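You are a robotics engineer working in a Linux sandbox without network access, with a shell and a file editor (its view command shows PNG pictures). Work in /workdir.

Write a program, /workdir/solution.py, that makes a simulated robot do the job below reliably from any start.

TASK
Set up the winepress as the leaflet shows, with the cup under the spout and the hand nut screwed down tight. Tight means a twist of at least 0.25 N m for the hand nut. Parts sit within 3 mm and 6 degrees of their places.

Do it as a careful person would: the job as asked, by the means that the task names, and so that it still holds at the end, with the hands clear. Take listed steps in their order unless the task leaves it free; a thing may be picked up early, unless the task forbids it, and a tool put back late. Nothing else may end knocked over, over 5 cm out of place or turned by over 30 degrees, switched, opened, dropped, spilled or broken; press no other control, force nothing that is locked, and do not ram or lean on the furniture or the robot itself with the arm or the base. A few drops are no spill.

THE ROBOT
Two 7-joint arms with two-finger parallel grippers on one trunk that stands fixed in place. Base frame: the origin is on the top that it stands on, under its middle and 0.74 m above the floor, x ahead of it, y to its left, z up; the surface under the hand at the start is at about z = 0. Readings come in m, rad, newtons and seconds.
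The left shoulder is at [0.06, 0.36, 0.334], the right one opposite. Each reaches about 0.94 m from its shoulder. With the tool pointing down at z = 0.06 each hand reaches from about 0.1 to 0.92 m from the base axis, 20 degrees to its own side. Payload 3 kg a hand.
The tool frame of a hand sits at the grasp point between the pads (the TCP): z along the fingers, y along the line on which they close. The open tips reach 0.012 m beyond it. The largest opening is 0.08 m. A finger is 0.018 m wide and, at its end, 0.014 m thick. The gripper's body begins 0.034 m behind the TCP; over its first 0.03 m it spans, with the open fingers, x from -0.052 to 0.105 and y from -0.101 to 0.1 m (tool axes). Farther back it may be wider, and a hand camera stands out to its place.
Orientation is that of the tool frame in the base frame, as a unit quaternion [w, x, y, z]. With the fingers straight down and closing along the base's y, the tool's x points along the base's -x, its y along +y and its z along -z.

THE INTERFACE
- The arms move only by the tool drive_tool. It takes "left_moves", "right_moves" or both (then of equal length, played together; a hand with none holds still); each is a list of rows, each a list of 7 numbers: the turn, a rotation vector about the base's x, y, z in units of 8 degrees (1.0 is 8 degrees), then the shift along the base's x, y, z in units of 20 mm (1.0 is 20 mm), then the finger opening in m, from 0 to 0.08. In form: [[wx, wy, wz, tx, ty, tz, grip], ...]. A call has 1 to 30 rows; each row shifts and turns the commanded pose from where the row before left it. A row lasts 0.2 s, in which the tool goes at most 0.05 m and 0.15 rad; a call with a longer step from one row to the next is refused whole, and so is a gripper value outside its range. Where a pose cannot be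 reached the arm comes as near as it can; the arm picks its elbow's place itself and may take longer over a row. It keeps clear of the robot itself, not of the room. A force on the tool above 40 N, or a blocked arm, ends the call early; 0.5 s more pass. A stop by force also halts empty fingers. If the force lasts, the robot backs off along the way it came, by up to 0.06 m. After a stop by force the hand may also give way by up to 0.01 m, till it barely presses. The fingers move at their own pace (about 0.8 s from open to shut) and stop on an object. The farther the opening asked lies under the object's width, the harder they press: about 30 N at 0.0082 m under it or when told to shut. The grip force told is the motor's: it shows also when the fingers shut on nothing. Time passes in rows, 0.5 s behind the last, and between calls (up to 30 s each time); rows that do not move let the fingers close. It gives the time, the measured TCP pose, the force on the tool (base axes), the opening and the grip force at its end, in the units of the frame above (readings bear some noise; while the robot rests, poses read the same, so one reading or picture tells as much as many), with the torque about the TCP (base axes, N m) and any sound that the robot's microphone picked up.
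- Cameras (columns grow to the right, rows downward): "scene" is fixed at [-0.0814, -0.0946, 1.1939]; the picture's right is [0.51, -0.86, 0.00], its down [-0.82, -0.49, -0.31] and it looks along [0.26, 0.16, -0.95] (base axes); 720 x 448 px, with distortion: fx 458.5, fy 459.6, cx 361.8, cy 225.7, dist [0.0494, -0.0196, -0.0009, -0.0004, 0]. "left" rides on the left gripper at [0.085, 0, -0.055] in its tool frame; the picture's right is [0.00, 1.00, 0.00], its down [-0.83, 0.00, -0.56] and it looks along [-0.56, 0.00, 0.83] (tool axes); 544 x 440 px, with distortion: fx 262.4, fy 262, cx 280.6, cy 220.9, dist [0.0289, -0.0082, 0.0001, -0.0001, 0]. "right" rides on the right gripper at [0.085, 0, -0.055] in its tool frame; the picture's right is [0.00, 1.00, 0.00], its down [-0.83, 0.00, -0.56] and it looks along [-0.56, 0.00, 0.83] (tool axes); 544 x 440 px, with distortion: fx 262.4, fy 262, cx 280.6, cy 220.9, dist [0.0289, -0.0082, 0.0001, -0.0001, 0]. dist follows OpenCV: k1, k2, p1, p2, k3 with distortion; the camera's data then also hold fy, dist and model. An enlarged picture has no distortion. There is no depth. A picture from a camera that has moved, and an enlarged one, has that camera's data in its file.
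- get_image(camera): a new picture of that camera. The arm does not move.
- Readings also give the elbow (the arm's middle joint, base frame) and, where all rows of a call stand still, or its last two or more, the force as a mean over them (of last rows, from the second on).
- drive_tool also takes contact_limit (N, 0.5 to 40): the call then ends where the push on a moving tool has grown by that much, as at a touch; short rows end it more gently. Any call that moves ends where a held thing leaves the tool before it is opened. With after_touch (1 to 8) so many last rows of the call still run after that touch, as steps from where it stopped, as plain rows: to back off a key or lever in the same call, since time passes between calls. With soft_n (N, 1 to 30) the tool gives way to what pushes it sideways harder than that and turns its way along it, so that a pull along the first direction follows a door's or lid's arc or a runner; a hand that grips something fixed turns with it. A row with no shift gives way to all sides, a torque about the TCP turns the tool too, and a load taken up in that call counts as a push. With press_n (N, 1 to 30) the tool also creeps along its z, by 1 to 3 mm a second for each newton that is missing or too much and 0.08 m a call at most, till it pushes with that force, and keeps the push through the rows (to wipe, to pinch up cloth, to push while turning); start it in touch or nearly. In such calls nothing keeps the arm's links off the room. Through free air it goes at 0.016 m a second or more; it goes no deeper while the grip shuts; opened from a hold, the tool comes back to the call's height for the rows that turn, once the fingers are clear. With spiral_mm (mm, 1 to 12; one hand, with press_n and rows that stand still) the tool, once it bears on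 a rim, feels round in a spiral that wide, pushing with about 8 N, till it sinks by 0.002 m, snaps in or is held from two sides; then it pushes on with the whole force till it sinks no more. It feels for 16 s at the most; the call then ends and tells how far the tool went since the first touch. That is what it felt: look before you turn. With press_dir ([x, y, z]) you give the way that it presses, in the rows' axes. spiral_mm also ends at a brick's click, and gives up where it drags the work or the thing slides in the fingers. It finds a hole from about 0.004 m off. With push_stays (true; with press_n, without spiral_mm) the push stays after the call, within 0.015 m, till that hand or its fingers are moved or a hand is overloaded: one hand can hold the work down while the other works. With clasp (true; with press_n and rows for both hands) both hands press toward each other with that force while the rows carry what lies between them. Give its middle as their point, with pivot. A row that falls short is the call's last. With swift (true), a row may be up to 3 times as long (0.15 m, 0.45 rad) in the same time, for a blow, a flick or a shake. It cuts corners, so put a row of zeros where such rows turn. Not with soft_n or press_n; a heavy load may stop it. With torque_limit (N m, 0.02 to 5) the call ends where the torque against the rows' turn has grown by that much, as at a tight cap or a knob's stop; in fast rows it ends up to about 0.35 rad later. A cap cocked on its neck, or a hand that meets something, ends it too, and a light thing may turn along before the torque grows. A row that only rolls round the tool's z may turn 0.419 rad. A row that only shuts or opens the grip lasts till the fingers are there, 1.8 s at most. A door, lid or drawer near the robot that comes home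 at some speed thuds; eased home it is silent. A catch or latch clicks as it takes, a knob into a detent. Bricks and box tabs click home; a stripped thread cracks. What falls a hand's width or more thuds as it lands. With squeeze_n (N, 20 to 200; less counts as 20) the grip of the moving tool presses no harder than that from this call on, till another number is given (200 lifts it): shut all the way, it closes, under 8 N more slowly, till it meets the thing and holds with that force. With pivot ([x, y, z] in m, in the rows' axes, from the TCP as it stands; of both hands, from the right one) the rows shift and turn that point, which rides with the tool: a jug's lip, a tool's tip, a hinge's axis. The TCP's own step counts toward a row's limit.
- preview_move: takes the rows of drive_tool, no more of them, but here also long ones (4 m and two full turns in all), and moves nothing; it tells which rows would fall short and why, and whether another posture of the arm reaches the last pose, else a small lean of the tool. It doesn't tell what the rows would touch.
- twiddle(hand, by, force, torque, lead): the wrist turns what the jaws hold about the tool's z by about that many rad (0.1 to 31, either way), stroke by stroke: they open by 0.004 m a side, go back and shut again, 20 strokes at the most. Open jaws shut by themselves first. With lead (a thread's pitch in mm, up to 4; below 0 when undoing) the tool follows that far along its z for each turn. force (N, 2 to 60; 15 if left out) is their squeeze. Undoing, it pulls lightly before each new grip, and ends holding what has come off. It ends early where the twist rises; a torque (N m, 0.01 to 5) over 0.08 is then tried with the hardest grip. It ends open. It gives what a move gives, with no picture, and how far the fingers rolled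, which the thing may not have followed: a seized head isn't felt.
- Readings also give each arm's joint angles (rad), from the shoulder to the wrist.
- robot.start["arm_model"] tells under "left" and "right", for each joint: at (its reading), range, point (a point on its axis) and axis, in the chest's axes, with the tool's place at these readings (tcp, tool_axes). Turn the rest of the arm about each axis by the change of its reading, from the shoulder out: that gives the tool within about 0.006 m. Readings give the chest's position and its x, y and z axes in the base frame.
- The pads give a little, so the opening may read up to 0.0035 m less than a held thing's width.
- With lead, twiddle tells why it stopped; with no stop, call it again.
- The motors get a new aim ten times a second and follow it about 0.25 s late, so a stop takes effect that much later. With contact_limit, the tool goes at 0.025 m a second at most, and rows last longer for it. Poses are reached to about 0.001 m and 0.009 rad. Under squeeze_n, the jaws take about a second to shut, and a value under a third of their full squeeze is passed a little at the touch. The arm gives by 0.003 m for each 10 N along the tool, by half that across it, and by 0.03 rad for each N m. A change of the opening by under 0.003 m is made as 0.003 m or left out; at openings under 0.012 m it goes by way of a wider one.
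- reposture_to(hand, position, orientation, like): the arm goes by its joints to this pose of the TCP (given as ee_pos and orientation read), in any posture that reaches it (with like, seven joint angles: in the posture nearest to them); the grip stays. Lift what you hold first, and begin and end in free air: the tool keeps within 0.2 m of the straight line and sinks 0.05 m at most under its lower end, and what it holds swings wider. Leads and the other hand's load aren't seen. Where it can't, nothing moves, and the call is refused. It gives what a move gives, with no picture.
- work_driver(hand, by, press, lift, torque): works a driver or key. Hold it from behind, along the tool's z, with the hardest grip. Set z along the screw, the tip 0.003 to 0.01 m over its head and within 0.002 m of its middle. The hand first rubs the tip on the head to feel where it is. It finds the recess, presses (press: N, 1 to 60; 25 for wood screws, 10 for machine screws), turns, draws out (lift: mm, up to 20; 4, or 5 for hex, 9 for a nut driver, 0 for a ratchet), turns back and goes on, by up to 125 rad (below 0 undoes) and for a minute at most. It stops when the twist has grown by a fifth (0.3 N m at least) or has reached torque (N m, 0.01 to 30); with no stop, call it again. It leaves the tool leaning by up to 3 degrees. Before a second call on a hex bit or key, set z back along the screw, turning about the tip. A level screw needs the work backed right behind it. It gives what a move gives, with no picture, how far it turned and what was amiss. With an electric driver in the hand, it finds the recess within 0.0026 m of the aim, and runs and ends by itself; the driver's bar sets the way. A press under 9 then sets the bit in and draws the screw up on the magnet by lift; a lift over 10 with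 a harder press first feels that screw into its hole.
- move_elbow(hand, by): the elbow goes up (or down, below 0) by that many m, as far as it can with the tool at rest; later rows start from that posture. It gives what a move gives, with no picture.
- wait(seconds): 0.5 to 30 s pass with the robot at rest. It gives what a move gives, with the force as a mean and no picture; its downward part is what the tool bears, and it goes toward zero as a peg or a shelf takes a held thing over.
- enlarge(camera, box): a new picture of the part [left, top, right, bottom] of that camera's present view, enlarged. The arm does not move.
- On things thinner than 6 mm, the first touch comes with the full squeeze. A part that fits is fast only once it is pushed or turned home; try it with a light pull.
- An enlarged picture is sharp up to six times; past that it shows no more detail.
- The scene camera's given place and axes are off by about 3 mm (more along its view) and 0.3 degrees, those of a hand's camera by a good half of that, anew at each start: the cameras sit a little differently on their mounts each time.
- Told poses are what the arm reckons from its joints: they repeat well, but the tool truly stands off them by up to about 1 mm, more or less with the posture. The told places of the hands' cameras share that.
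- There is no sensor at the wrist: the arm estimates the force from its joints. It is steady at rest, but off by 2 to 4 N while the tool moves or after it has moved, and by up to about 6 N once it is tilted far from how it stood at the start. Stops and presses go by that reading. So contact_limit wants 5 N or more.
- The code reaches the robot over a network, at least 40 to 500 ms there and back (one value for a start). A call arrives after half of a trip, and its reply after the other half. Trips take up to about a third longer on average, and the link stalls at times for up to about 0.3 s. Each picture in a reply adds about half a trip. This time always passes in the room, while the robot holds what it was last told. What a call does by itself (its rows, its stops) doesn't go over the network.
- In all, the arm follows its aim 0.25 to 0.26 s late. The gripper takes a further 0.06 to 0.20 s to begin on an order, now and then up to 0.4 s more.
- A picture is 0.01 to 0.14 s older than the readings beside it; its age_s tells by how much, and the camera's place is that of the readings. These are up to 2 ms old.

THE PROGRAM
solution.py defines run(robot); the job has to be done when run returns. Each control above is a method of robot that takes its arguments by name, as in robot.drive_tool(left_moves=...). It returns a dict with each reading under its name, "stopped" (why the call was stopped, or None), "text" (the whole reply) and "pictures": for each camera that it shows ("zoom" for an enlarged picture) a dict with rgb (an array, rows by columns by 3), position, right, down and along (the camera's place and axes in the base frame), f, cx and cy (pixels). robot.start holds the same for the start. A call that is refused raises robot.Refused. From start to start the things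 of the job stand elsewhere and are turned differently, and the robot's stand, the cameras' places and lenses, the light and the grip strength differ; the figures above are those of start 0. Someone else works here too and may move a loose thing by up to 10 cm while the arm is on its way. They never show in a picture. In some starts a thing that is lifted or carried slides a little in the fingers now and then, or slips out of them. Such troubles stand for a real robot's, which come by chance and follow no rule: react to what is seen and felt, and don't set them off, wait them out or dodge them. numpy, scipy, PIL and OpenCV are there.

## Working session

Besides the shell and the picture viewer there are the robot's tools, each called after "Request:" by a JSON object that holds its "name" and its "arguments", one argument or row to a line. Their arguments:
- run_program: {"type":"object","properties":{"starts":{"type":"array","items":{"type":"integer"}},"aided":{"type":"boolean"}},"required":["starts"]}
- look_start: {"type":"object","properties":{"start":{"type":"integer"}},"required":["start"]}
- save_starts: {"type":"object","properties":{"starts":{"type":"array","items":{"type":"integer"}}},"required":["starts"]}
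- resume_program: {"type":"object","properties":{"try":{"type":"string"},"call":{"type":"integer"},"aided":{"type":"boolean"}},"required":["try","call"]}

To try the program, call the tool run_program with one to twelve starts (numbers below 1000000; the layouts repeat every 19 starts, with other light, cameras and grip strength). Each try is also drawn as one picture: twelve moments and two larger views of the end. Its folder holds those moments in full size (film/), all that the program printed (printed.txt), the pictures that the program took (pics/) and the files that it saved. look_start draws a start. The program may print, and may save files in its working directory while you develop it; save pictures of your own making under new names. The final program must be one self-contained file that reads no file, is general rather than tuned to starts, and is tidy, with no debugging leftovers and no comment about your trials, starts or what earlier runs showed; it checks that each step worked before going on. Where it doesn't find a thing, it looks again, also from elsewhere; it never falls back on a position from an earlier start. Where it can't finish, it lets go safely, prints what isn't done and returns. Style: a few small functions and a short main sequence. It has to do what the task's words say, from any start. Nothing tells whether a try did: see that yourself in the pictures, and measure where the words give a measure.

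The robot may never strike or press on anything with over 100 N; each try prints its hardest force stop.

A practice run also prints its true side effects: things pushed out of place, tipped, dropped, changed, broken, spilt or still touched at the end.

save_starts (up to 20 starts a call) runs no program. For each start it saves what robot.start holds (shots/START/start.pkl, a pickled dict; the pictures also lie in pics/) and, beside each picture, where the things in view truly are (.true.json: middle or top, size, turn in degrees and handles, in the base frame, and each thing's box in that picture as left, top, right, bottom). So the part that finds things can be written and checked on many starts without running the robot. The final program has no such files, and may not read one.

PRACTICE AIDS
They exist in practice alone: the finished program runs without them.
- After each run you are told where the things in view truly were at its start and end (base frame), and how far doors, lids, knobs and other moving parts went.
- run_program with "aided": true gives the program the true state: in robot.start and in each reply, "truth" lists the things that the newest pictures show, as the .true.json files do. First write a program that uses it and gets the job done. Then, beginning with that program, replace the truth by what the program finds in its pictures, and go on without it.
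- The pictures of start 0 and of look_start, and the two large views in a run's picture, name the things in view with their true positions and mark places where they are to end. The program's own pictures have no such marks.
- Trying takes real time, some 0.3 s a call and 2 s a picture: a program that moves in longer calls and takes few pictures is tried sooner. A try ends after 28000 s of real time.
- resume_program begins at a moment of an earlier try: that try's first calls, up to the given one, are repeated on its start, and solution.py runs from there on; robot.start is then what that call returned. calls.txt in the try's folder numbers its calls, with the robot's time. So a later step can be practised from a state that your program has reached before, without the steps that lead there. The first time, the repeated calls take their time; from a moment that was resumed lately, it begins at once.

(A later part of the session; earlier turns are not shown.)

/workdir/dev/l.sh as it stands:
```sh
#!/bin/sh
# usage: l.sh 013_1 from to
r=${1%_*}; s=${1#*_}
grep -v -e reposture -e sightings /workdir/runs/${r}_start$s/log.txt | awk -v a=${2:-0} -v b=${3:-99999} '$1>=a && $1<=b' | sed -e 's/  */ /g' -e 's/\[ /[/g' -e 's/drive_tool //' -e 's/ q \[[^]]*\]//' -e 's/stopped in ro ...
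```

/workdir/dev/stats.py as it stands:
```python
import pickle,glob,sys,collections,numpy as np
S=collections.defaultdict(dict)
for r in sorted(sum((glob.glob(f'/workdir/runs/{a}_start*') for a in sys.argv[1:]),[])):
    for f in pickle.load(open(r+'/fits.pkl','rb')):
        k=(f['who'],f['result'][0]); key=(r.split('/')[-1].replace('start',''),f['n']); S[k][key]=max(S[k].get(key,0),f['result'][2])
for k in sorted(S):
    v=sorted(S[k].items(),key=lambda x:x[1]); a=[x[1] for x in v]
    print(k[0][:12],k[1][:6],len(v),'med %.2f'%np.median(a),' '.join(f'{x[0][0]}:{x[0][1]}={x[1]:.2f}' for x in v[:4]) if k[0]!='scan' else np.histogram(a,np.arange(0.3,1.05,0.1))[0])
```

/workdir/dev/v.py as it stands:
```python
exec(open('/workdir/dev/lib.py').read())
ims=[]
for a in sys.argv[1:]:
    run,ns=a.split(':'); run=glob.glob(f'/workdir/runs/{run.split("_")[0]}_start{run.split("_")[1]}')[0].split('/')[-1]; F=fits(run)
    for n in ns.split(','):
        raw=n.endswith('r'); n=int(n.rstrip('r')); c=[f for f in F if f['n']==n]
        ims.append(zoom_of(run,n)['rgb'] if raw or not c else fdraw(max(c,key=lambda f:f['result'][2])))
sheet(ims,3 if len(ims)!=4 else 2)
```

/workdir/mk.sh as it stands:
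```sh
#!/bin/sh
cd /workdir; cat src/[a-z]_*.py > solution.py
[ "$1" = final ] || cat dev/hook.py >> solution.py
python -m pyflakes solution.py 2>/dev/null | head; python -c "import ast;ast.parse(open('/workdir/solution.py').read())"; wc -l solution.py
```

```bash
cd /workdir && ./mk.sh && grep -A28 "> drag" runs/027_start101/log.txt | cut -c1-175 | sed 's/ q \[.*\]//' | head -40; grep -c "> drag" runs/027_start101/log.txt
```

```text
1637 solution.py
  59  602.9     > drag right 1.79
  60  613.4      . r drive_tool [0. 0. 0.] g66 [544.2 -63.8 407.3 179.8 -33.7  20.1] w65.7 F [-0.7 -1.  -0.1] 
  61  618.1      . r reposture_to  [ 577.2   19.7   93.8  179.9  -25.2 -155.2] w65.7 F [1.4 0.8 1.2] 
  63  619.2      fit straddle BLOCK 0.78 [557.4  31.1  -0.2  -0.   -0.   69.5] moved [-0.5  1.2 -0.1] 
  63  619.2      fit straddle BLOCK 0.77 [557.5  31.1  -1.2  -0.   -0.   69.4] moved [ 0.1 -0.  -1.2] 
  63  619.2      fit straddle BLOCK 0.82 [557.5  31.1  -1.   -0.5  -0.1  69.5] moved [ 0.1 -0.  -1.1] 
  63  619.2      fit straddle BLOCK 0.81 [557.5  31.1  -1.   -0.4  -0.1  69.5] moved [ 1.  1. -6.] 
  63  619.2      fit straddle BLOCK 0.82 [557.5  31.   -1.   -0.5  -0.   69.5] moved [  2.4   2.7 -14.2] 
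  63  619.2      fit straddle BLOCK 0.82 [557.1  30.1   1.6  -1.5   2.5  69.1] moved [  2.3   2.7 -13.4] 
  63  619.2      fit straddle BLOCK 0.75 [558.1  30.    0.1  -3.6   1.6  69.3] moved [ 1.   0.6 -4.8] 
  63  619.2      fit straddle BLOCK 0.73 [557.9  32.2   4.   -2.   -2.8  69.5] moved [ 2.3  3.4 -9.3] 
  63  619.2      fit straddle BLOCK 0.58 [558.3  31.9   5.3  -3.1  -8.9  69.6] moved [ 2.2  2.3 -9.8] 
  64  621.7      . r drive_tool [ -9.   -2.7 -23.7] g66 [ 569.    15.8   71.2  179.9  -24.7 -155.7] w65.7 F [0.4 1.8 0.3] 
  65  624.4      . r drive_tool [-18.4  -7.2 -40.8] g66 [ 550.     8.9   30.4  180.   -25.2 -155.2] w65.7 F [1.4 1.4 1.7] 
  66  626.4      . r drive_tool [0. 0. 0.] g0 [ 549.7    9.4   30.6 -179.6  -25.3 -155.6] w19.5 F [1.6 0.2 3. ] 
  67  629.8      . r drive_tool [ 52.8 -30.8   0.9] g0 [ 602.7  -21.6   31.4  179.9  -24.8 -155.7] w19.5 F [-0.4  1.8  1. ] 
  68  631.0      . r drive_tool [0. 0. 0.] g66 [ 602.7  -21.5   31.4  179.9  -24.8 -155.7] w66.3 F [-0.3  1.7  1.3] 
  69  634.5      . r drive_tool [ 0.  0. 60.] g66 [ 602.5  -21.9   91.6  179.9  -24.8 -155.7] w66.3 F [ 1.   0.4 -1.2] 
  70  637.4   . r reposture_to  [ 588.5 -288.7  568.6  176.8   -3.1 -152.5] w66.3 F [1.5 0.6 0. ] 
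  71  640.3   . r reposture_to  [ 195.6 -401.8  796.  -167.9   11.7 -150.1] w66.3 F [1.3 1.  0.4] 
  72  643.5   . l reposture_to  [499.9 312.9 651.3 155.3  -7.2  56.5] w44.4 F [ 5.2 -1.2  1.1] 
  73  646.0   . l reposture_to  [528.2  55.2 406.4 179.9 -34.2 -39.9] w44.4 F [ 4.4 -3.6  0.7] 
  74  647.1   > scan left
  76  647.1    fit scan BLOCK 0.98 [633.7  -5.7  -0.   -0.   -0.   23.7] moved [-0.3 -0.3 -0. ] 
  76  647.1    fit scan BLOCK 0.40 [628.3   5.7  10.   90.   -0.   25.4] moved [-0.6 -0.4  0. ] 
  76  647.1   > fetch upper blocks
  76  647.1    > pick right 1.87
  77  652.1     . l reposture_to  [498.6 307.4 650.5 155.1  -7.4  56.4] w44.4 F [ 2.9 -2.   1.2] 
  78  654.8     . l reposture_to  [194.  401.5 796.2 167.7  11.5 150. ] w44.4 F [ 1.9 -1.1  1.5] 
1
```

Request:
{"name": "run_program", "arguments": {
  "starts": [112,113,114,115,116,117,118,119,120,121,122,123]
}}

```text
start 112: the program ran to its end; ended at 770 s after 347 calls; force stops 0; side effects: none; picture: runs/028_start112/film.png
truly, at the start (base frame, m): half board middle [0.288, 0.33, 0.015], turned -125.0 degrees; notched block middle [0.58, -0.024, 0.013], turned -47.0 degrees; notched block middle [0.429, -0.246, 0.013], turned -153.0 degrees; half board middle [0.411, 0.333, 0.015], turned -83.0 degrees; notched block middle [0.261, -0.354, 0.013], turned -168.0 degrees; notched block middle [0.218, -0.145, 0.013], turned 98.0 degrees; pressure plate middle [0.514, 0.224, 0.011], turned 88.0 degrees; thick washer middle [0.515, 0.342, 0.012], turned -95.0 degrees; enamel cup middle [0.538, -0.223, 0.02], turned 71.0 degrees; hand nut middle [0.303, 0.458, 0.012], turned 130.0 degrees
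truly, at the end (base frame, m): half board middle [0.36, 0.05, 0.155], turned 90.0 degrees; notched block middle [0.365, 0.049, 0.185], turned -90.0 degrees; notched block middle [0.395, 0.08, 0.167], turned 0.0 degrees; half board middle [0.431, 0.051, 0.155], turned -89.0 degrees; notched block middle [0.425, 0.05, 0.185], turned 90.0 degrees; notched block middle [0.395, 0.02, 0.167], turned -179.0 degrees; pressure plate middle [0.396, 0.05, 0.208], turned 19.0 degrees; thick washer middle [0.395, 0.05, 0.222], turned -127.0 degrees; enamel cup middle [0.395, -0.097, 0.032], turned -45.0 degrees; hand nut middle [0.395, 0.05, 0.238], turned -131.0 degrees

start 113: the program ran to its end; ended at 714 s after 357 calls; force stops 0; side effects: none; picture: runs/028_start113/film.png
truly, at the start (base frame, m): half board middle [0.129, 0.126, 0.015], turned 151.0 degrees; notched block middle [0.211, -0.255, 0.013], turned -157.0 degrees; notched block middle [0.283, -0.499, 0.013], turned 98.0 degrees; half board middle [0.337, 0.208, 0.015], turned -56.0 degrees; notched block middle [0.431, -0.427, 0.013], turned -169.0 degrees; notched block middle [0.59, -0.301, 0.013], turned 30.0 degrees; pressure plate middle [0.632, -0.027, 0.011], turned 55.0 degrees; thick washer middle [0.465, 0.273, 0.012], turned -125.0 degrees; enamel cup middle [0.433, -0.339, 0.02], turned 175.0 degrees; hand nut middle [0.314, 0.346, 0.012], turned 77.0 degrees
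truly, at the end (base frame, m): half board middle [0.43, -0.049, 0.155], turned -90.0 degrees; notched block middle [0.365, -0.05, 0.185], turned 90.0 degrees; notched block middle [0.426, -0.05, 0.185], turned -90.0 degrees; half board middle [0.36, -0.05, 0.155], turned 90.0 degrees; notched block middle [0.395, -0.08, 0.167], turned 180.0 degrees; notched block middle [0.395, -0.02, 0.167], turned 0.0 degrees; pressure plate middle [0.394, -0.05, 0.208], turned 25.0 degrees; thick washer middle [0.395, -0.05, 0.222], turned 2.0 degrees; enamel cup middle [0.395, -0.197, 0.032], turned 67.0 degrees; hand nut middle [0.395, -0.05, 0.238], turned 64.0 degrees
half boards: the half board slipped in the right hand and fell

start 114: the program ran to its end; ended at 775 s after 389 calls; force stops 0; side effects: none; picture: runs/028_start114/film.png
truly, at the start (base frame, m): half board middle [0.229, 0.327, 0.015], turned 161.0 degrees; notched block middle [0.237, -0.387, 0.013], turned 15.0 degrees; notched block middle [0.174, -0.176, 0.013], turned -133.0 degrees; half board middle [0.395, 0.409, 0.015], turned -84.0 degrees; notched block middle [0.186, -0.008, 0.013], turned -121.0 degrees; notched block middle [0.313, -0.257, 0.013], turned -47.0 degrees; pressure plate middle [0.501, 0.234, 0.011], turned -69.0 degrees; thick washer middle [0.505, 0.411, 0.012], turned -87.0 degrees; enamel cup middle [0.642, 0.068, 0.02], turned 127.0 degrees; hand nut middle [0.183, 0.176, 0.012], turned -128.0 degrees; leaflet middle [0.694, 0.404, 0.133], turned -86.0 degrees; peg rest middle [0.505, 0.411, 0.007], turned -87.0 degrees
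truly, at the end (base frame, m): half board middle [0.43, 0.05, 0.155], turned -90.0 degrees; notched block middle [0.395, 0.021, 0.167], turned 0.0 degrees; notched block middle [0.366, 0.05, 0.185], turned 90.0 degrees; half board middle [0.361, 0.05, 0.155], turned 90.0 degrees; notched block middle [0.426, 0.05, 0.185], turned -90.0 degrees; notched block middle [0.395, 0.08, 0.167], turned -180.0 degrees; pressure plate middle [0.395, 0.05, 0.208], turned 4.0 degrees; thick washer middle [0.396, 0.05, 0.222], turned -100.0 degrees; enamel cup middle [0.395, -0.098, 0.032], turned 152.0 degrees; hand nut middle [0.395, 0.05, 0.238], turned 176.0 degrees
half boards: the half board is no longer where it was
half boards: the half board slipped in the left hand and fell

start 115: the program ran to its end; ended at 724 s after 358 calls; force stops 0; side effects: none; picture: runs/028_start115/film.png
truly, at the start (base frame, m): half board middle [0.182, 0.037, 0.015], turned -97.0 degrees; notched block middle [0.312, -0.408, 0.013], turned -162.0 degrees; notched block middle [0.213, -0.184, 0.013], turned -61.0 degrees; half board middle [0.33, 0.336, 0.015], turned 113.0 degrees; notched block middle [0.616, -0.059, 0.013], turned 24.0 degrees; notched block middle [0.629, -0.194, 0.013], turned -62.0 degrees; pressure plate middle [0.632, 0.037, 0.011], turned 178.0 degrees; thick washer middle [0.487, 0.253, 0.012], turned -73.0 degrees; enamel cup middle [0.524, -0.304, 0.02], turned 173.0 degrees; hand nut middle [0.142, 0.181, 0.012], turned 160.0 degrees; leaflet middle [0.696, 0.315, 0.133], turned -88.0 degrees
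truly, at the end (base frame, m): half board middle [0.359, 0.051, 0.155], turned 90.0 degrees; notched block middle [0.425, 0.05, 0.185], turned -90.0 degrees; notched block middle [0.395, 0.08, 0.167], turned 0.0 degrees; half board middle [0.43, 0.05, 0.155], turned -91.0 degrees; notched block middle [0.365, 0.05, 0.185], turned -90.0 degrees; notched block middle [0.395, 0.02, 0.167], turned 0.0 degrees; pressure plate middle [0.395, 0.05, 0.208], turned -175.0 degrees; thick washer middle [0.395, 0.05, 0.222], turned 159.0 degrees; enamel cup middle [0.395, -0.097, 0.032], turned -83.0 degrees; hand nut middle [0.395, 0.05, 0.238], turned -178.0 degrees

start 116: the program ran to its end; ended at 827 s after 368 calls; force stops 0; side effects: none; picture: runs/028_start116/film.png
truly, at the start (base frame, m): half board middle [0.151, 0.161, 0.015], turned 175.0 degrees; notched block middle [0.191, -0.348, 0.013], turned 151.0 degrees; notched block middle [0.4, -0.218, 0.013], turned 44.0 degrees; half board middle [0.355, 0.531, 0.015], turned 151.0 degrees; notched block middle [0.173, -0.167, 0.013], turned 111.0 degrees; notched block middle [0.487, -0.383, 0.013], turned 59.0 degrees; pressure plate middle [0.421, 0.252, 0.011], turned -156.0 degrees; thick washer middle [0.464, 0.417, 0.012], turned -97.0 degrees; enamel cup middle [0.627, -0.038, 0.02], turned -131.0 degrees; hand nut middle [0.377, 0.406, 0.012], turned -113.0 degrees; leaflet middle [0.668, 0.317, 0.133], turned -88.0 degrees
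truly, at the end (base frame, m): half board middle [0.431, 0.049, 0.155], turned -90.0 degrees; notched block middle [0.425, 0.05, 0.185], turned -90.0 degrees; notched block middle [0.395, 0.02, 0.167], turned 180.0 degrees; half board middle [0.36, 0.05, 0.155], turned 90.0 degrees; notched block middle [0.396, 0.08, 0.167], turned 0.0 degrees; notched block middle [0.365, 0.05, 0.185], turned 90.0 degrees; pressure plate middle [0.395, 0.05, 0.208], turned -116.0 degrees; thick washer middle [0.395, 0.049, 0.222], turned -82.0 degrees; enamel cup middle [0.395, -0.097, 0.032], turned -153.0 degrees; hand nut middle [0.395, 0.05, 0.238], turned 172.0 degrees
pressure plate: the pressure plate slipped in the right hand and fell

start 117: the program ran to its end; ended at 1121 s after 549 calls; force stops 0; side effects: none; picture: runs/028_start117/film.png
truly, at the start (base frame, m): half board middle [0.362, 0.403, 0.015], turned -38.0 degrees; notched block middle [0.244, -0.389, 0.013], turned 38.0 degrees; notched block middle [0.301, -0.526, 0.013], turned -4.0 degrees; half board middle [0.611, -0.093, 0.015], turned -149.0 degrees; notched block middle [0.193, -0.097, 0.013], turned 151.0 degrees; notched block middle [0.375, -0.332, 0.013], turned -91.0 degrees; pressure plate middle [0.375, 0.184, 0.011], turned 64.0 degrees; thick washer middle [0.487, 0.186, 0.012], turned -70.0 degrees; enamel cup middle [0.231, -0.227, 0.02], turned -5.0 degrees; hand nut middle [0.244, 0.075, 0.012], turned -166.0 degrees; leaflet middle [0.67, 0.245, 0.133], turned -85.0 degrees; peg rest middle [0.487, 0.186, 0.007], turned -70.0 degrees
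truly, at the end (base frame, m): half board middle [0.43, -0.05, 0.155], turned -90.0 degrees; notched block middle [0.365, -0.05, 0.185], turned -92.0 degrees; notched block middle [0.394, -0.081, 0.167], turned 0.0 degrees; half board middle [0.36, -0.05, 0.155], turned 90.0 degrees; notched block middle [0.396, -0.02, 0.167], turned 0.0 degrees; notched block middle [0.425, -0.05, 0.185], turned -90.0 degrees; pressure plate middle [0.395, -0.05, 0.208], turned -107.0 degrees; thick washer middle [0.395, -0.05, 0.222], turned -174.0 degrees; enamel cup middle [0.395, -0.197, 0.032], turned 9.0 degrees; hand nut middle [0.395, -0.05, 0.238], turned -130.0 degrees
cup under the spout: the cup slipped in the left hand and fell
upper blocks: the block is 3.4 mm and 1 degrees off its seat
upper blocks: the block is no longer where it was
hand nut: the hand nut slipped in the right hand and fell

start 118: the program ran to its end; ended at 996 s after 458 calls; force stops 0; side effects: none; picture: runs/028_start118/film.png
truly, at the start (base frame, m): half board middle [0.159, 0.178, 0.015], turned -73.0 degrees; notched block middle [0.217, 0.067, 0.013], turned -13.0 degrees; notched block middle [0.291, -0.279, 0.013], turned -92.0 degrees; half board middle [0.334, 0.548, 0.015], turned 125.0 degrees; notched block middle [0.336, -0.152, 0.013], turned -118.0 degrees; notched block middle [0.465, -0.23, 0.013], turned 108.0 degrees; pressure plate middle [0.582, 0.156, 0.011], turned -11.0 degrees; thick washer middle [0.495, 0.453, 0.012], turned -78.0 degrees; enamel cup middle [0.637, -0.15, 0.02], turned 122.0 degrees; hand nut middle [0.21, 0.442, 0.012], turned -143.0 degrees; leaflet middle [0.683, 0.468, 0.133], turned -93.0 degrees; peg rest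 middle [0.495, 0.453, 0.007], turned -78.0 degrees
truly, at the end (base frame, m): half board middle [0.43, 0.15, 0.155], turned -90.0 degrees; notched block middle [0.425, 0.149, 0.185], turned -90.0 degrees; notched block middle [0.365, 0.15, 0.185], turned 90.0 degrees; half board middle [0.359, 0.15, 0.155], turned 89.0 degrees; notched block middle [0.395, 0.18, 0.167], turned 0.0 degrees; notched block middle [0.395, 0.12, 0.167], turned 180.0 degrees; pressure plate middle [0.395, 0.149, 0.208], turned 76.0 degrees; thick washer middle [0.395, 0.149, 0.222], turned -145.0 degrees; enamel cup middle [0.395, 0.003, 0.032], turned 7.0 degrees; hand nut middle [0.395, 0.15, 0.238], turned 123.0 degrees
cup under the spout: the cup is no longer where it was
lower blocks: the block slipped in the right hand and fell

start 119: the program ran to its end; ended at 705 s after 357 calls; force stops 0; side effects: none; picture: runs/028_start119/film.png
truly, at the start (base frame, m): half board middle [0.387, 0.395, 0.015], turned 150.0 degrees; notched block middle [0.129, 0.125, 0.013], turned -83.0 degrees; notched block middle [0.33, -0.341, 0.013], turned 66.0 degrees; half board middle [0.485, 0.222, 0.015], turned -165.0 degrees; notched block middle [0.074, -0.123, 0.013], turned -30.0 degrees; notched block middle [0.199, -0.23, 0.013], turned 54.0 degrees; pressure plate middle [0.418, -0.127, 0.011], turned 107.0 degrees; thick washer middle [0.584, 0.155, 0.012], turned -166.0 degrees; enamel cup middle [0.328, -0.219, 0.02], turned -168.0 degrees; hand nut middle [0.698, 0.278, 0.012], turned 22.0 degrees; leaflet middle [0.749, 0.083, 0.133], turned -137.0 degrees; peg rest middle [0.584, 0.155, 0.007], turned -166.0 degrees
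truly, at the end (base frame, m): half board middle [0.34, 0.013, 0.155], turned -135.0 degrees; notched block middle [0.293, 0.017, 0.167], turned -45.0 degrees; notched block middle [0.336, 0.06, 0.167], turned 135.0 degrees; half board middle [0.29, 0.064, 0.155], turned 45.0 degrees; notched block middle [0.336, 0.017, 0.185], turned 45.0 degrees; notched block middle [0.294, 0.06, 0.185], turned -135.0 degrees; pressure plate middle [0.315, 0.04, 0.208], turned -132.0 degrees; thick washer middle [0.315, 0.038, 0.222], turned -134.0 degrees; enamel cup middle [0.212, -0.065, 0.032], turned 59.0 degrees; hand nut middle [0.315, 0.039, 0.238], turned -53.0 degrees

start 120: the program ran to its end; ended at 912 s after 412 calls; force stops 0; side effects: none; picture: runs/028_start120/film.png
truly, at the start (base frame, m): notched block middle [0.177, -0.029, 0.013], turned -114.0 degrees; notched block middle [0.2, -0.203, 0.013], turned 167.0 degrees; half board middle [0.361, 0.28, 0.015], turned -69.0 degrees; notched block middle [0.557, -0.009, 0.013], turned -97.0 degrees; notched block middle [0.532, -0.279, 0.013], turned -135.0 degrees; pressure plate middle [0.528, 0.245, 0.011], turned -90.0 degrees; thick washer middle [0.548, 0.335, 0.012], turned -90.0 degrees; enamel cup middle [0.619, -0.161, 0.02], turned -20.0 degrees; hand nut middle [0.374, 0.528, 0.012], turned 58.0 degrees; leaflet middle [0.707, 0.319, 0.133], turned -91.0 degrees; peg rest middle [0.548, 0.335, 0.007], turned -90.0 degrees
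truly, at the end (base frame, m): half board middle [0.429, 0.05, 0.155], turned -90.0 degrees; notched block middle [0.365, 0.05, 0.185], turned 90.0 degrees; notched block middle [0.395, 0.08, 0.167], turned 0.0 degrees; half board middle [0.359, 0.05, 0.155], turned 89.0 degrees; notched block middle [0.425, 0.05, 0.185], turned -90.0 degrees; notched block middle [0.395, 0.02, 0.167], turned 180.0 degrees; pressure plate middle [0.395, 0.05, 0.208], turned 101.0 degrees; thick washer middle [0.394, 0.05, 0.222], turned -116.0 degrees; enamel cup middle [0.395, -0.097, 0.032], turned -164.0 degrees; hand nut middle [0.395, 0.05, 0.238], turned 0.0 degrees
upper blocks: the fingers did not close on the block
upper blocks: no free route for the left arm
upper blocks: no free route for the left arm

start 121: the program ran to its end; ended at 966 s after 434 calls; force stops 0; side effects: none; picture: runs/028_start121/film.png
truly, at the start (base frame, m): half board middle [0.302, 0.367, 0.015], turned 97.0 degrees; notched block middle [0.234, 0.004, 0.013], turned 94.0 degrees; notched block middle [0.229, -0.23, 0.013], turned -92.0 degrees; half board middle [0.397, 0.388, 0.015], turned -85.0 degrees; notched block middle [0.606, 0.018, 0.013], turned -151.0 degrees; notched block middle [0.372, -0.178, 0.013], turned 32.0 degrees; pressure plate middle [0.618, 0.191, 0.011], turned 103.0 degrees; thick washer middle [0.492, 0.406, 0.012], turned -64.0 degrees; enamel cup middle [0.541, -0.166, 0.02], turned 113.0 degrees; hand nut middle [0.387, 0.532, 0.012], turned -142.0 degrees; leaflet middle [0.672, 0.493, 0.133], turned -86.0 degrees; peg rest middle [0.492, 0.406, 0.007], turned -64.0 degrees
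truly, at the end (base frame, m): half board middle [0.431, 0.15, 0.155], turned -90.0 degrees; notched block middle [0.425, 0.15, 0.185], turned 90.0 degrees; notched block middle [0.365, 0.149, 0.185], turned 90.0 degrees; half board middle [0.36, 0.15, 0.155], turned 90.0 degrees; notched block middle [0.395, 0.12, 0.167], turned -180.0 degrees; notched block middle [0.395, 0.18, 0.167], turned 0.0 degrees; pressure plate middle [0.396, 0.15, 0.208], turned -149.0 degrees; thick washer middle [0.395, 0.149, 0.222], turned 21.0 degrees; enamel cup middle [0.395, 0.002, 0.032], turned 10.0 degrees; hand nut middle [0.395, 0.15, 0.238], turned 170.0 degrees
washer: the washer slipped in the left hand and fell
washer: the washer slipped in the left hand and fell
hand nut: the hand nut slipped in the left hand and fell

start 122: the program ran to its end; ended at 717 s after 363 calls; force stops 0; side effects: none; picture: runs/028_start122/film.png
truly, at the start (base frame, m): half board middle [0.226, 0.254, 0.015], turned 137.0 degrees; notched block middle [0.211, -0.115, 0.013], turned -174.0 degrees; notched block middle [0.385, -0.221, 0.013], turned -42.0 degrees; half board middle [0.316, 0.546, 0.015], turned 175.0 degrees; notched block middle [0.592, -0.032, 0.013], turned -83.0 degrees; pressure plate middle [0.494, 0.264, 0.011], turned -93.0 degrees; thick washer middle [0.444, 0.373, 0.012], turned -93.0 degrees; enamel cup middle [0.643, -0.196, 0.02], turned 51.0 degrees; hand nut middle [0.332, 0.4, 0.012], turned -32.0 degrees; peg rest middle [0.444, 0.373, 0.007], turned -93.0 degrees; leaflet middle [0.672, 0.444, 0.133], turned -88.0 degrees
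truly, at the end (base frame, m): half board middle [0.429, 0.051, 0.155], turned -90.0 degrees; notched block middle [0.395, 0.02, 0.167], turned 0.0 degrees; notched block middle [0.395, 0.08, 0.167], turned 0.0 degrees; half board middle [0.36, 0.05, 0.155], turned 89.0 degrees; notched block middle [0.366, 0.05, 0.185], turned -90.0 degrees; notched block middle [0.425, 0.05, 0.185], turned -90.0 degrees; pressure plate middle [0.396, 0.05, 0.208], turned 100.0 degrees; thick washer middle [0.395, 0.051, 0.222], turned -178.0 degrees; enamel cup middle [0.395, -0.097, 0.032], turned 166.0 degrees; hand nut middle [0.395, 0.05, 0.238], turned 60.0 degrees
half boards: the right hand stopped 34 mm short

start 123: the program ran to its end; ended at 839 s after 405 calls; force stops 0; side effects: none; picture: runs/028_start123/film.png
truly, at the start (base frame, m): half board middle [0.268, 0.339, 0.015], turned -22.0 degrees; notched block middle [0.554, -0.051, 0.013], turned 95.0 degrees; notched block middle [0.219, -0.229, 0.013], turned -81.0 degrees; half board middle [0.399, 0.261, 0.015], turned -97.0 degrees; notched block middle [0.363, -0.224, 0.013], turned 111.0 degrees; notched block middle [0.607, -0.26, 0.013], turned -18.0 degrees; pressure plate middle [0.643, 0.085, 0.011], turned -105.0 degrees; thick washer middle [0.494, 0.405, 0.012], turned -121.0 degrees; enamel cup middle [0.162, -0.102, 0.02], turned -67.0 degrees; hand nut middle [0.373, 0.446, 0.012], turned -31.0 degrees; leaflet middle [0.699, 0.388, 0.133], turned -89.0 degrees; peg rest middle [0.494, 0.405, 0.007], turned -121.0 degrees
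truly, at the end (base frame, m): half board middle [0.361, 0.05, 0.155], turned 90.0 degrees; notched block middle [0.365, 0.05, 0.185], turned 90.0 degrees; notched block middle [0.395, 0.079, 0.167], turned 0.0 degrees; half board middle [0.431, 0.05, 0.155], turned -90.0 degrees; notched block middle [0.425, 0.049, 0.185], turned 90.0 degrees; notched block middle [0.395, 0.02, 0.167], turned 0.0 degrees; pressure plate middle [0.395, 0.05, 0.208], turned -96.0 degrees; thick washer middle [0.396, 0.05, 0.222], turned -172.0 degrees; enamel cup middle [0.395, -0.096, 0.032], turned 155.0 degrees; hand nut middle [0.395, 0.05, 0.238], turned -126.0 degrees
lower blocks: the block slipped in the left hand and fell
```

```bash
cd /workdir && n=$(grep -m1 "off its seat" runs/028_start117/log.txt | awk '{print $1}'); echo $n; dev/l.sh 028_117 $((n-14)) $((n+12)) | cut -c1-170 | grep -v "fit load" | head -60; grep -E "^ *[0-9]+ +[0-9.]+ +(>|!)" runs/028_start117/log.txt | awk -v n=$n '$1>n && $1<n+130' | cut -c1-90 | head -40
```

```text
298
284 . l [0.5 -0.6 0.2] g0 [426.6 -90.8 209.4 -179.8 -0.4 90.1] w19.8 F [1.8 0.6 -0.2] 
285 load [39.8 0.1 22.5 -179.8 0.4 -179.8] 
286 fit press PRESS 0.80 [396.1 -51.1 0.3 0. 0. -90. ] moved [0.3 -1. 0.2] 
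287 . l [-0.5 -0.5 0.3] g0 [425.6 -91.6 210.1 -179.7 -0.3 90.6] w19.8 F [1.5 0.8 -1.1] 
288 load [39.8 0.1 22.6 -179.9 0.4 -179.8] 
289 fit press PRESS 0.79 [396.4 -51.1 0.3 0. 0. -90.1] moved [0.6 -1. 0.3] 
290 . l [0.7 0.4 -0.5] g0 [426.9 -90.7 210. -179.8 -0.3 90. ] w19.8 F [1. 1.2 -0.8] 
291 load [39.8 0.1 22.6 -179.8 0.4 -179.8] 
292 fit press PRESS 0.81 [396.2 -50.9 0.3 0. 0. -90.1] moved [0.4 -0.8 0.2] 
293 . l [-0.4 -0.4 -17.3] g0 [427.1 -90.8 198.4 -179.8 -0.3 90. ] w19.8 F [0.5 0.5 0.7] STOP touch
294 . l [-0.9 -0.2 -5.8] g0 [426.8 -91.8 198.6 179.6 -0.7 89.9] w19.8 F [-0.6 0.2 1.1] STOP touch
295 . l [0. 0. 0.] g26 [426.9 -91.6 198.5 179.6 -0.7 90. ] w25.7 F [0. 0.3 0. ] 
296 . l [-0.5 -0.9 70. ] g26 [426.5 -91.8 268.7 179.6 -0.7 90. ] w25.7 F [-0.5 0.6 0.4] 
297 fit press PRESS 0.75 [396.4 -51.2 0.3 0. -0. -90.1] moved [0.6 -1. 0.3] 
298 fit check_seat BLOCK 0.63 [423.2 -52.3 172.6 0.1 -0. -89.1] moved [0. -0.3 0.2] 
298 fit check_seat BLOCK 0.69 [423.7 -53.1 173.5 1.2 -2. -89.1] moved [0.1 0. 1.1] 
298 fit check_seat BLOCK 0.64 [426.7 -52.7 173.9 4.6 -0.8 -90.8] moved [0.8 0.2 -1.5] 
298 fit check_seat BLOCK 0.51 [424.6 -47.1 183.1 -1.2 2. -89.1] moved [0. 2.1 4.8] 
298 ! place the block is 3.4 mm and 1 degrees off its seat
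298 > recover
298 > fetch upper blocks
298 > pick right 1.81
303 . r [0. 0. 0.] g26 [424. -110.2 263.9 179.8 -20. 91.1] w25.5 F [0.9 1.5 0.6] 
305 fit straddle BLOCK 0.46 [421.6 -49.9 172.6 0.1 -0. -89.7] moved [0.2 0.6 0. ] 
305 fit straddle BLOCK 0.67 [421.8 -50.2 174.6 0.1 -0. -89.1] moved [0.2 -0.2 2. ] 
305 fit straddle BLOCK 0.94 [426.8 -50.1 175.2 12.4 -0.2 -89.1] moved [2.5 -0.2 2.3] 
305 fit straddle BLOCK 0.45 [420. -48.8 176.2 -9.1 7.6 -91.2] moved [0.5 -0.6 3.4] 
305 fit straddle BLOCK 0.56 [419.8 -51.3 174.9 -4.5 -6. -88.7] moved [-0.8 0. 2.2] 
305 fit straddle BLOCK 0.74 [427.1 -51.4 172.1 13.2 -1.1 -89. ] moved [2.6 -1.3 -0.8] 
305 fit straddle BLOCK 0.94 [426.9 -50.1 175.2 12.4 -0.2 -89.1] moved [2.5 -0.2 2.3] 
305 fit straddle BLOCK 0.94 [426.9 -50.1 175.1 12.5 -0.1 -89.1] moved [2.5 -0.2 2.2] 
305 fit straddle BLOCK 0.76 [427. -49.4 173.7 13.1 1.3 -89.1] moved [2.5 0.2 0.8] 
305 ! pick the block is no longer where it was
305 ! fetch the block is no longer where it was
305 > recover
308 > scan right
 305  523.9     ! pick the block is no longer where it was
 305  523.9    ! fetch the block is no longer where it was
 305  523.9   > recover
 308  529.8   > scan right
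 312  536.3   > scan left
 316  542.1   > scan right
 323  557.8   > scan left
 330  572.1   > scan right
 334  579.3   > scan right
 337  583.5   > scan right
 342  595.5   > scan left
 345  602.6   > scan left
 349  615.9   > scan right
 354  627.2   > scan left
 361  642.0   > scan right
 367  654.9   > scan left
 372  667.5   > scan right
 376  672.8   > scan right
 379  679.9   > scan right
 384  689.0   > scan left
 387  700.0   > scan left
 388  700.0   > is_filled upper blocks
 395  712.9   > fetch upper blocks
 395  712.9    > pick right 1.74
 405  733.9   > place upper blocks right 1.83
 420  752.7  > do_step pressure plate
 420  752.7   > fetch pressure plate
 420  752.7    > pick right 2.00
```

```bash
cd /workdir && export OMP_NUM_THREADS=1 && dev/l.sh 028_117 388 420 | cut -c1-150 | grep -v "fit load" | grep -E "check_seat|STOP|straddle|>" | head -20; python dev/stats.py 021 022 028 | grep -E "^check_seat|^straddle|^pick" | cut -c1-200; python dev/v.py 028_117:298,305,395
```

```text
388 > is_filled upper blocks
395 fit check_seat BLOCK 0.36 [421.8 -50.8 172.8 0. -0. -89.1] moved [-0.9 0.2 0.3] 
395 fit check_seat BLOCK 0.86 [426.5 -50.6 174.6 12.2 -0.4 -89. ] moved [1.7 0.3 1.8] 
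395 fit check_seat BLOCK 0.86 [426.5 -50.6 174.7 12.2 -0.3 -89. ] moved [0.3 0.3 -1.1] 
395 fit check_seat BLOCK 0.86 [426.6 -50.5 174.9 12.2 -0.2 -89. ] moved [-1.2 -1.1 -4. ] 
395 > fetch upper blocks
395 > pick right 1.74
398 fit straddle BLOCK 0.91 [427.4 -50.9 174.8 -12.2 0.4 90.8] moved [0.9 -0.3 0.2] 
400 . r [9.1 -15.4 -41.2] g26 [421.4 -16.4 201.3 -167.1 -19.7 -93.7] w25.5 F [-0.9 0.4 1.2] STOP touch
405 > place upper blocks right 1.83
415 . r [-0.4 -0.1 -17.1] g0 [425.2 -16.4 199.6 179.6 -20.2 -89.5] w19.5 F [-0.6 1.2 1.5] STOP touch
420 fit check_seat BLOCK 0.90 [425.3 -49.9 173.2 -0. -0. 89.7] moved [0.1 -0.4 0.4] 
420 > do_step pressure plate
420 > fetch pressure plate
420 > pick right 2.00
check_seat BLOCK 145 med 0.93 028_117:298=0.69 022_106:226=0.83 021_67:251=0.83 021_62:211=0.84
check_seat CUP 73 med 0.98 021_65:462=0.44 028_114:373=0.85 028_121:418=0.85 028_122:347=0.87
check_seat HALF_B 72 med 0.96 028_114:176=0.90 022_103:186=0.91 021_56:111=0.92 028_121:160=0.92
check_seat NUT 35 med 0.96 021_57:319=0.92 028_117:526=0.92 022_104:339=0.93 021_67:395=0.93
check_seat PLATE 35 med 0.86 028_117:444=0.75 022_106:272=0.79 021_59:284=0.82 021_56:293=0.82
check_seat WASHER 35 med 0.99 021_61:339=0.95 028_122:315=0.96 028_119:307=0.97 022_102:321=0.97
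pick BLOCK 112 med 0.95 022_111:194=0.12 021_60:204=0.30 022_106:164=0.39 022_101:276=0.43
pick CUP 26 med 1.00 021_56:57=1.00 021_57:62=1.00 021_58:62=1.00 021_59:81=1.00
pick HALF_B 71 med 0.92 022_108:144=0.10 021_62:124=0.11 021_58:95=0.14 021_56:116=0.15
pick NUT 26 med 0.95 021_66:370=0.89 021_59:316=0.90 022_102:326=0.92 022_106:323=0.92
pick PLATE 24 med 0.93 021_63:273=0.82 022_106:255=0.83 022_100:295=0.84 021_57:252=0.85
pick WASHER 24 med 0.99 021_67:353=0.96 022_103:319=0.96 022_111:301=0.98 022_104:288=0.98
straddle BLOCK 59 med 0.95 028_120:201=0.85 028_120:274=0.86 028_115:233=0.87 028_123:149=0.87
straddle CUP 14 med 1.00 028_118:59=0.46 028_112:66=1.00 028_113:57=1.00 028_114:65=1.00
straddle HALF_B 31 med 0.92 028_114:94=0.11 028_117:143=0.85 028_120:97=0.86 028_120:144=0.87
straddle NUT 15 med 0.94 028_116:325=0.87 028_121:391=0.87 028_121:375=0.88 028_117:479=0.90
straddle PLATE 13 med 0.92 028_120:320=0.83 028_119:259=0.83 028_114:289=0.85 028_117:425=0.86
straddle WASHER 14 med 0.99 028_121:330=0.90 028_114:318=0.95 028_121:313=0.98 028_121:349=0.98
```

View /workdir/my/m.png

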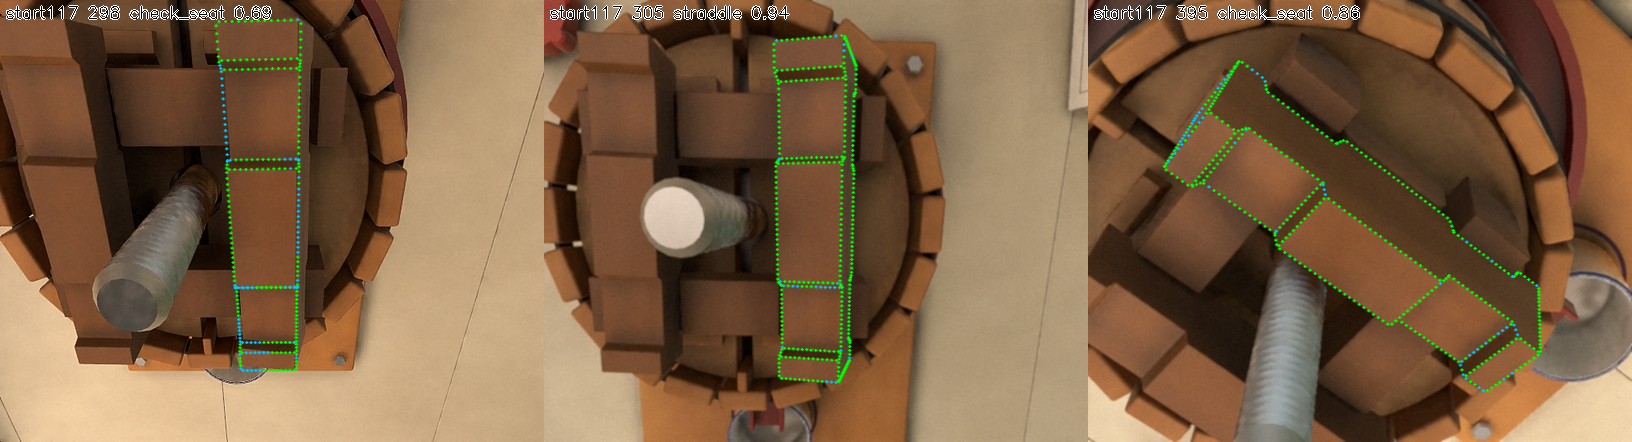

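```bash
cd /workdir && python - <<'E'
import glob,re,collections,numpy as np
S=collections.defaultdict(list)
num=lambda s:[float(x) for x in s.split()]
for r in sorted(sum((glob.glob(f'runs/{a}_*') for a in ('018','021','022','028')),[])):
    L=open(r+'/log.txt').read().split('\n'); step=None; moves=[]
    for l in L:
        if '> place' in l: step=' '.join(l.split('> place ')[1].split()[:-2]); moves=[]
        elif step and ' . ' in l and 'drive_tool' in l:
            b=re.findall(r'\[([^\]]*)\]',l); d,p=num(b[0]),num(b[1])
            if ' g0 ' in l: moves.append((d,p))
            elif d==[0,0,0] and len(moves)>1:
                i=max(k for k,m in enumerate(moves) if m[0][2]<-5.9 and (k==len(moves)-1 or True) and (m[0][2]<-14 or 'cup' in step and m[0][2]>-8))
                goal=moves[i-1][1][2]+moves[i][0][2]+2
                S[step].append((moves[-1][1][2]-goal,r[5:])); step=None
        elif '!' in l: step=None
for k,v in S.items():
    v.sort(); a=np.array([x[0] for x in v]); print(k,len(v),np.percentile(a,[0,10,50,90]).round(1),[(round(x[0],1),x[1]) for x in v[-3:]])
E
```

```text
cup under the spout 49 [-0.   0.6  1.4 69.6] [(69.7, '028_start118'), (70.0, '028_start122'), (70.1, '022_start105')]
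half boards 96 [-1.3 -1.  -0.7 -0.1] [(0.2, '022_start103'), (0.8, '022_start102'), (1.1, '028_start112')]
lower blocks 96 [-2.5 -0.7 -0.2  0.4] [(0.6, '021_start65'), (0.8, '022_start109'), (1.0, '022_start111')]
upper blocks 96 [-1.6 -0.8 -0.3  0.2] [(1.0, '028_start118'), (1.1, '022_start106'), (3.9, '028_start117')]
pressure plate 47 [-0.4 -0.   0.4  0.8] [(1.1, '021_start64'), (1.3, '028_start117'), (1.9, '018_start35')]
washer 47 [-0.7 -0.4  0.2  0.8] [(0.9, '021_start65'), (0.9, '022_start111'), (0.9, '021_start66')]
hand nut 47 [-0.8 -0.4  0.2  0.9] [(1.1, '022_start110'), (1.7, '022_start104'), (3.8, '021_start60')]
```

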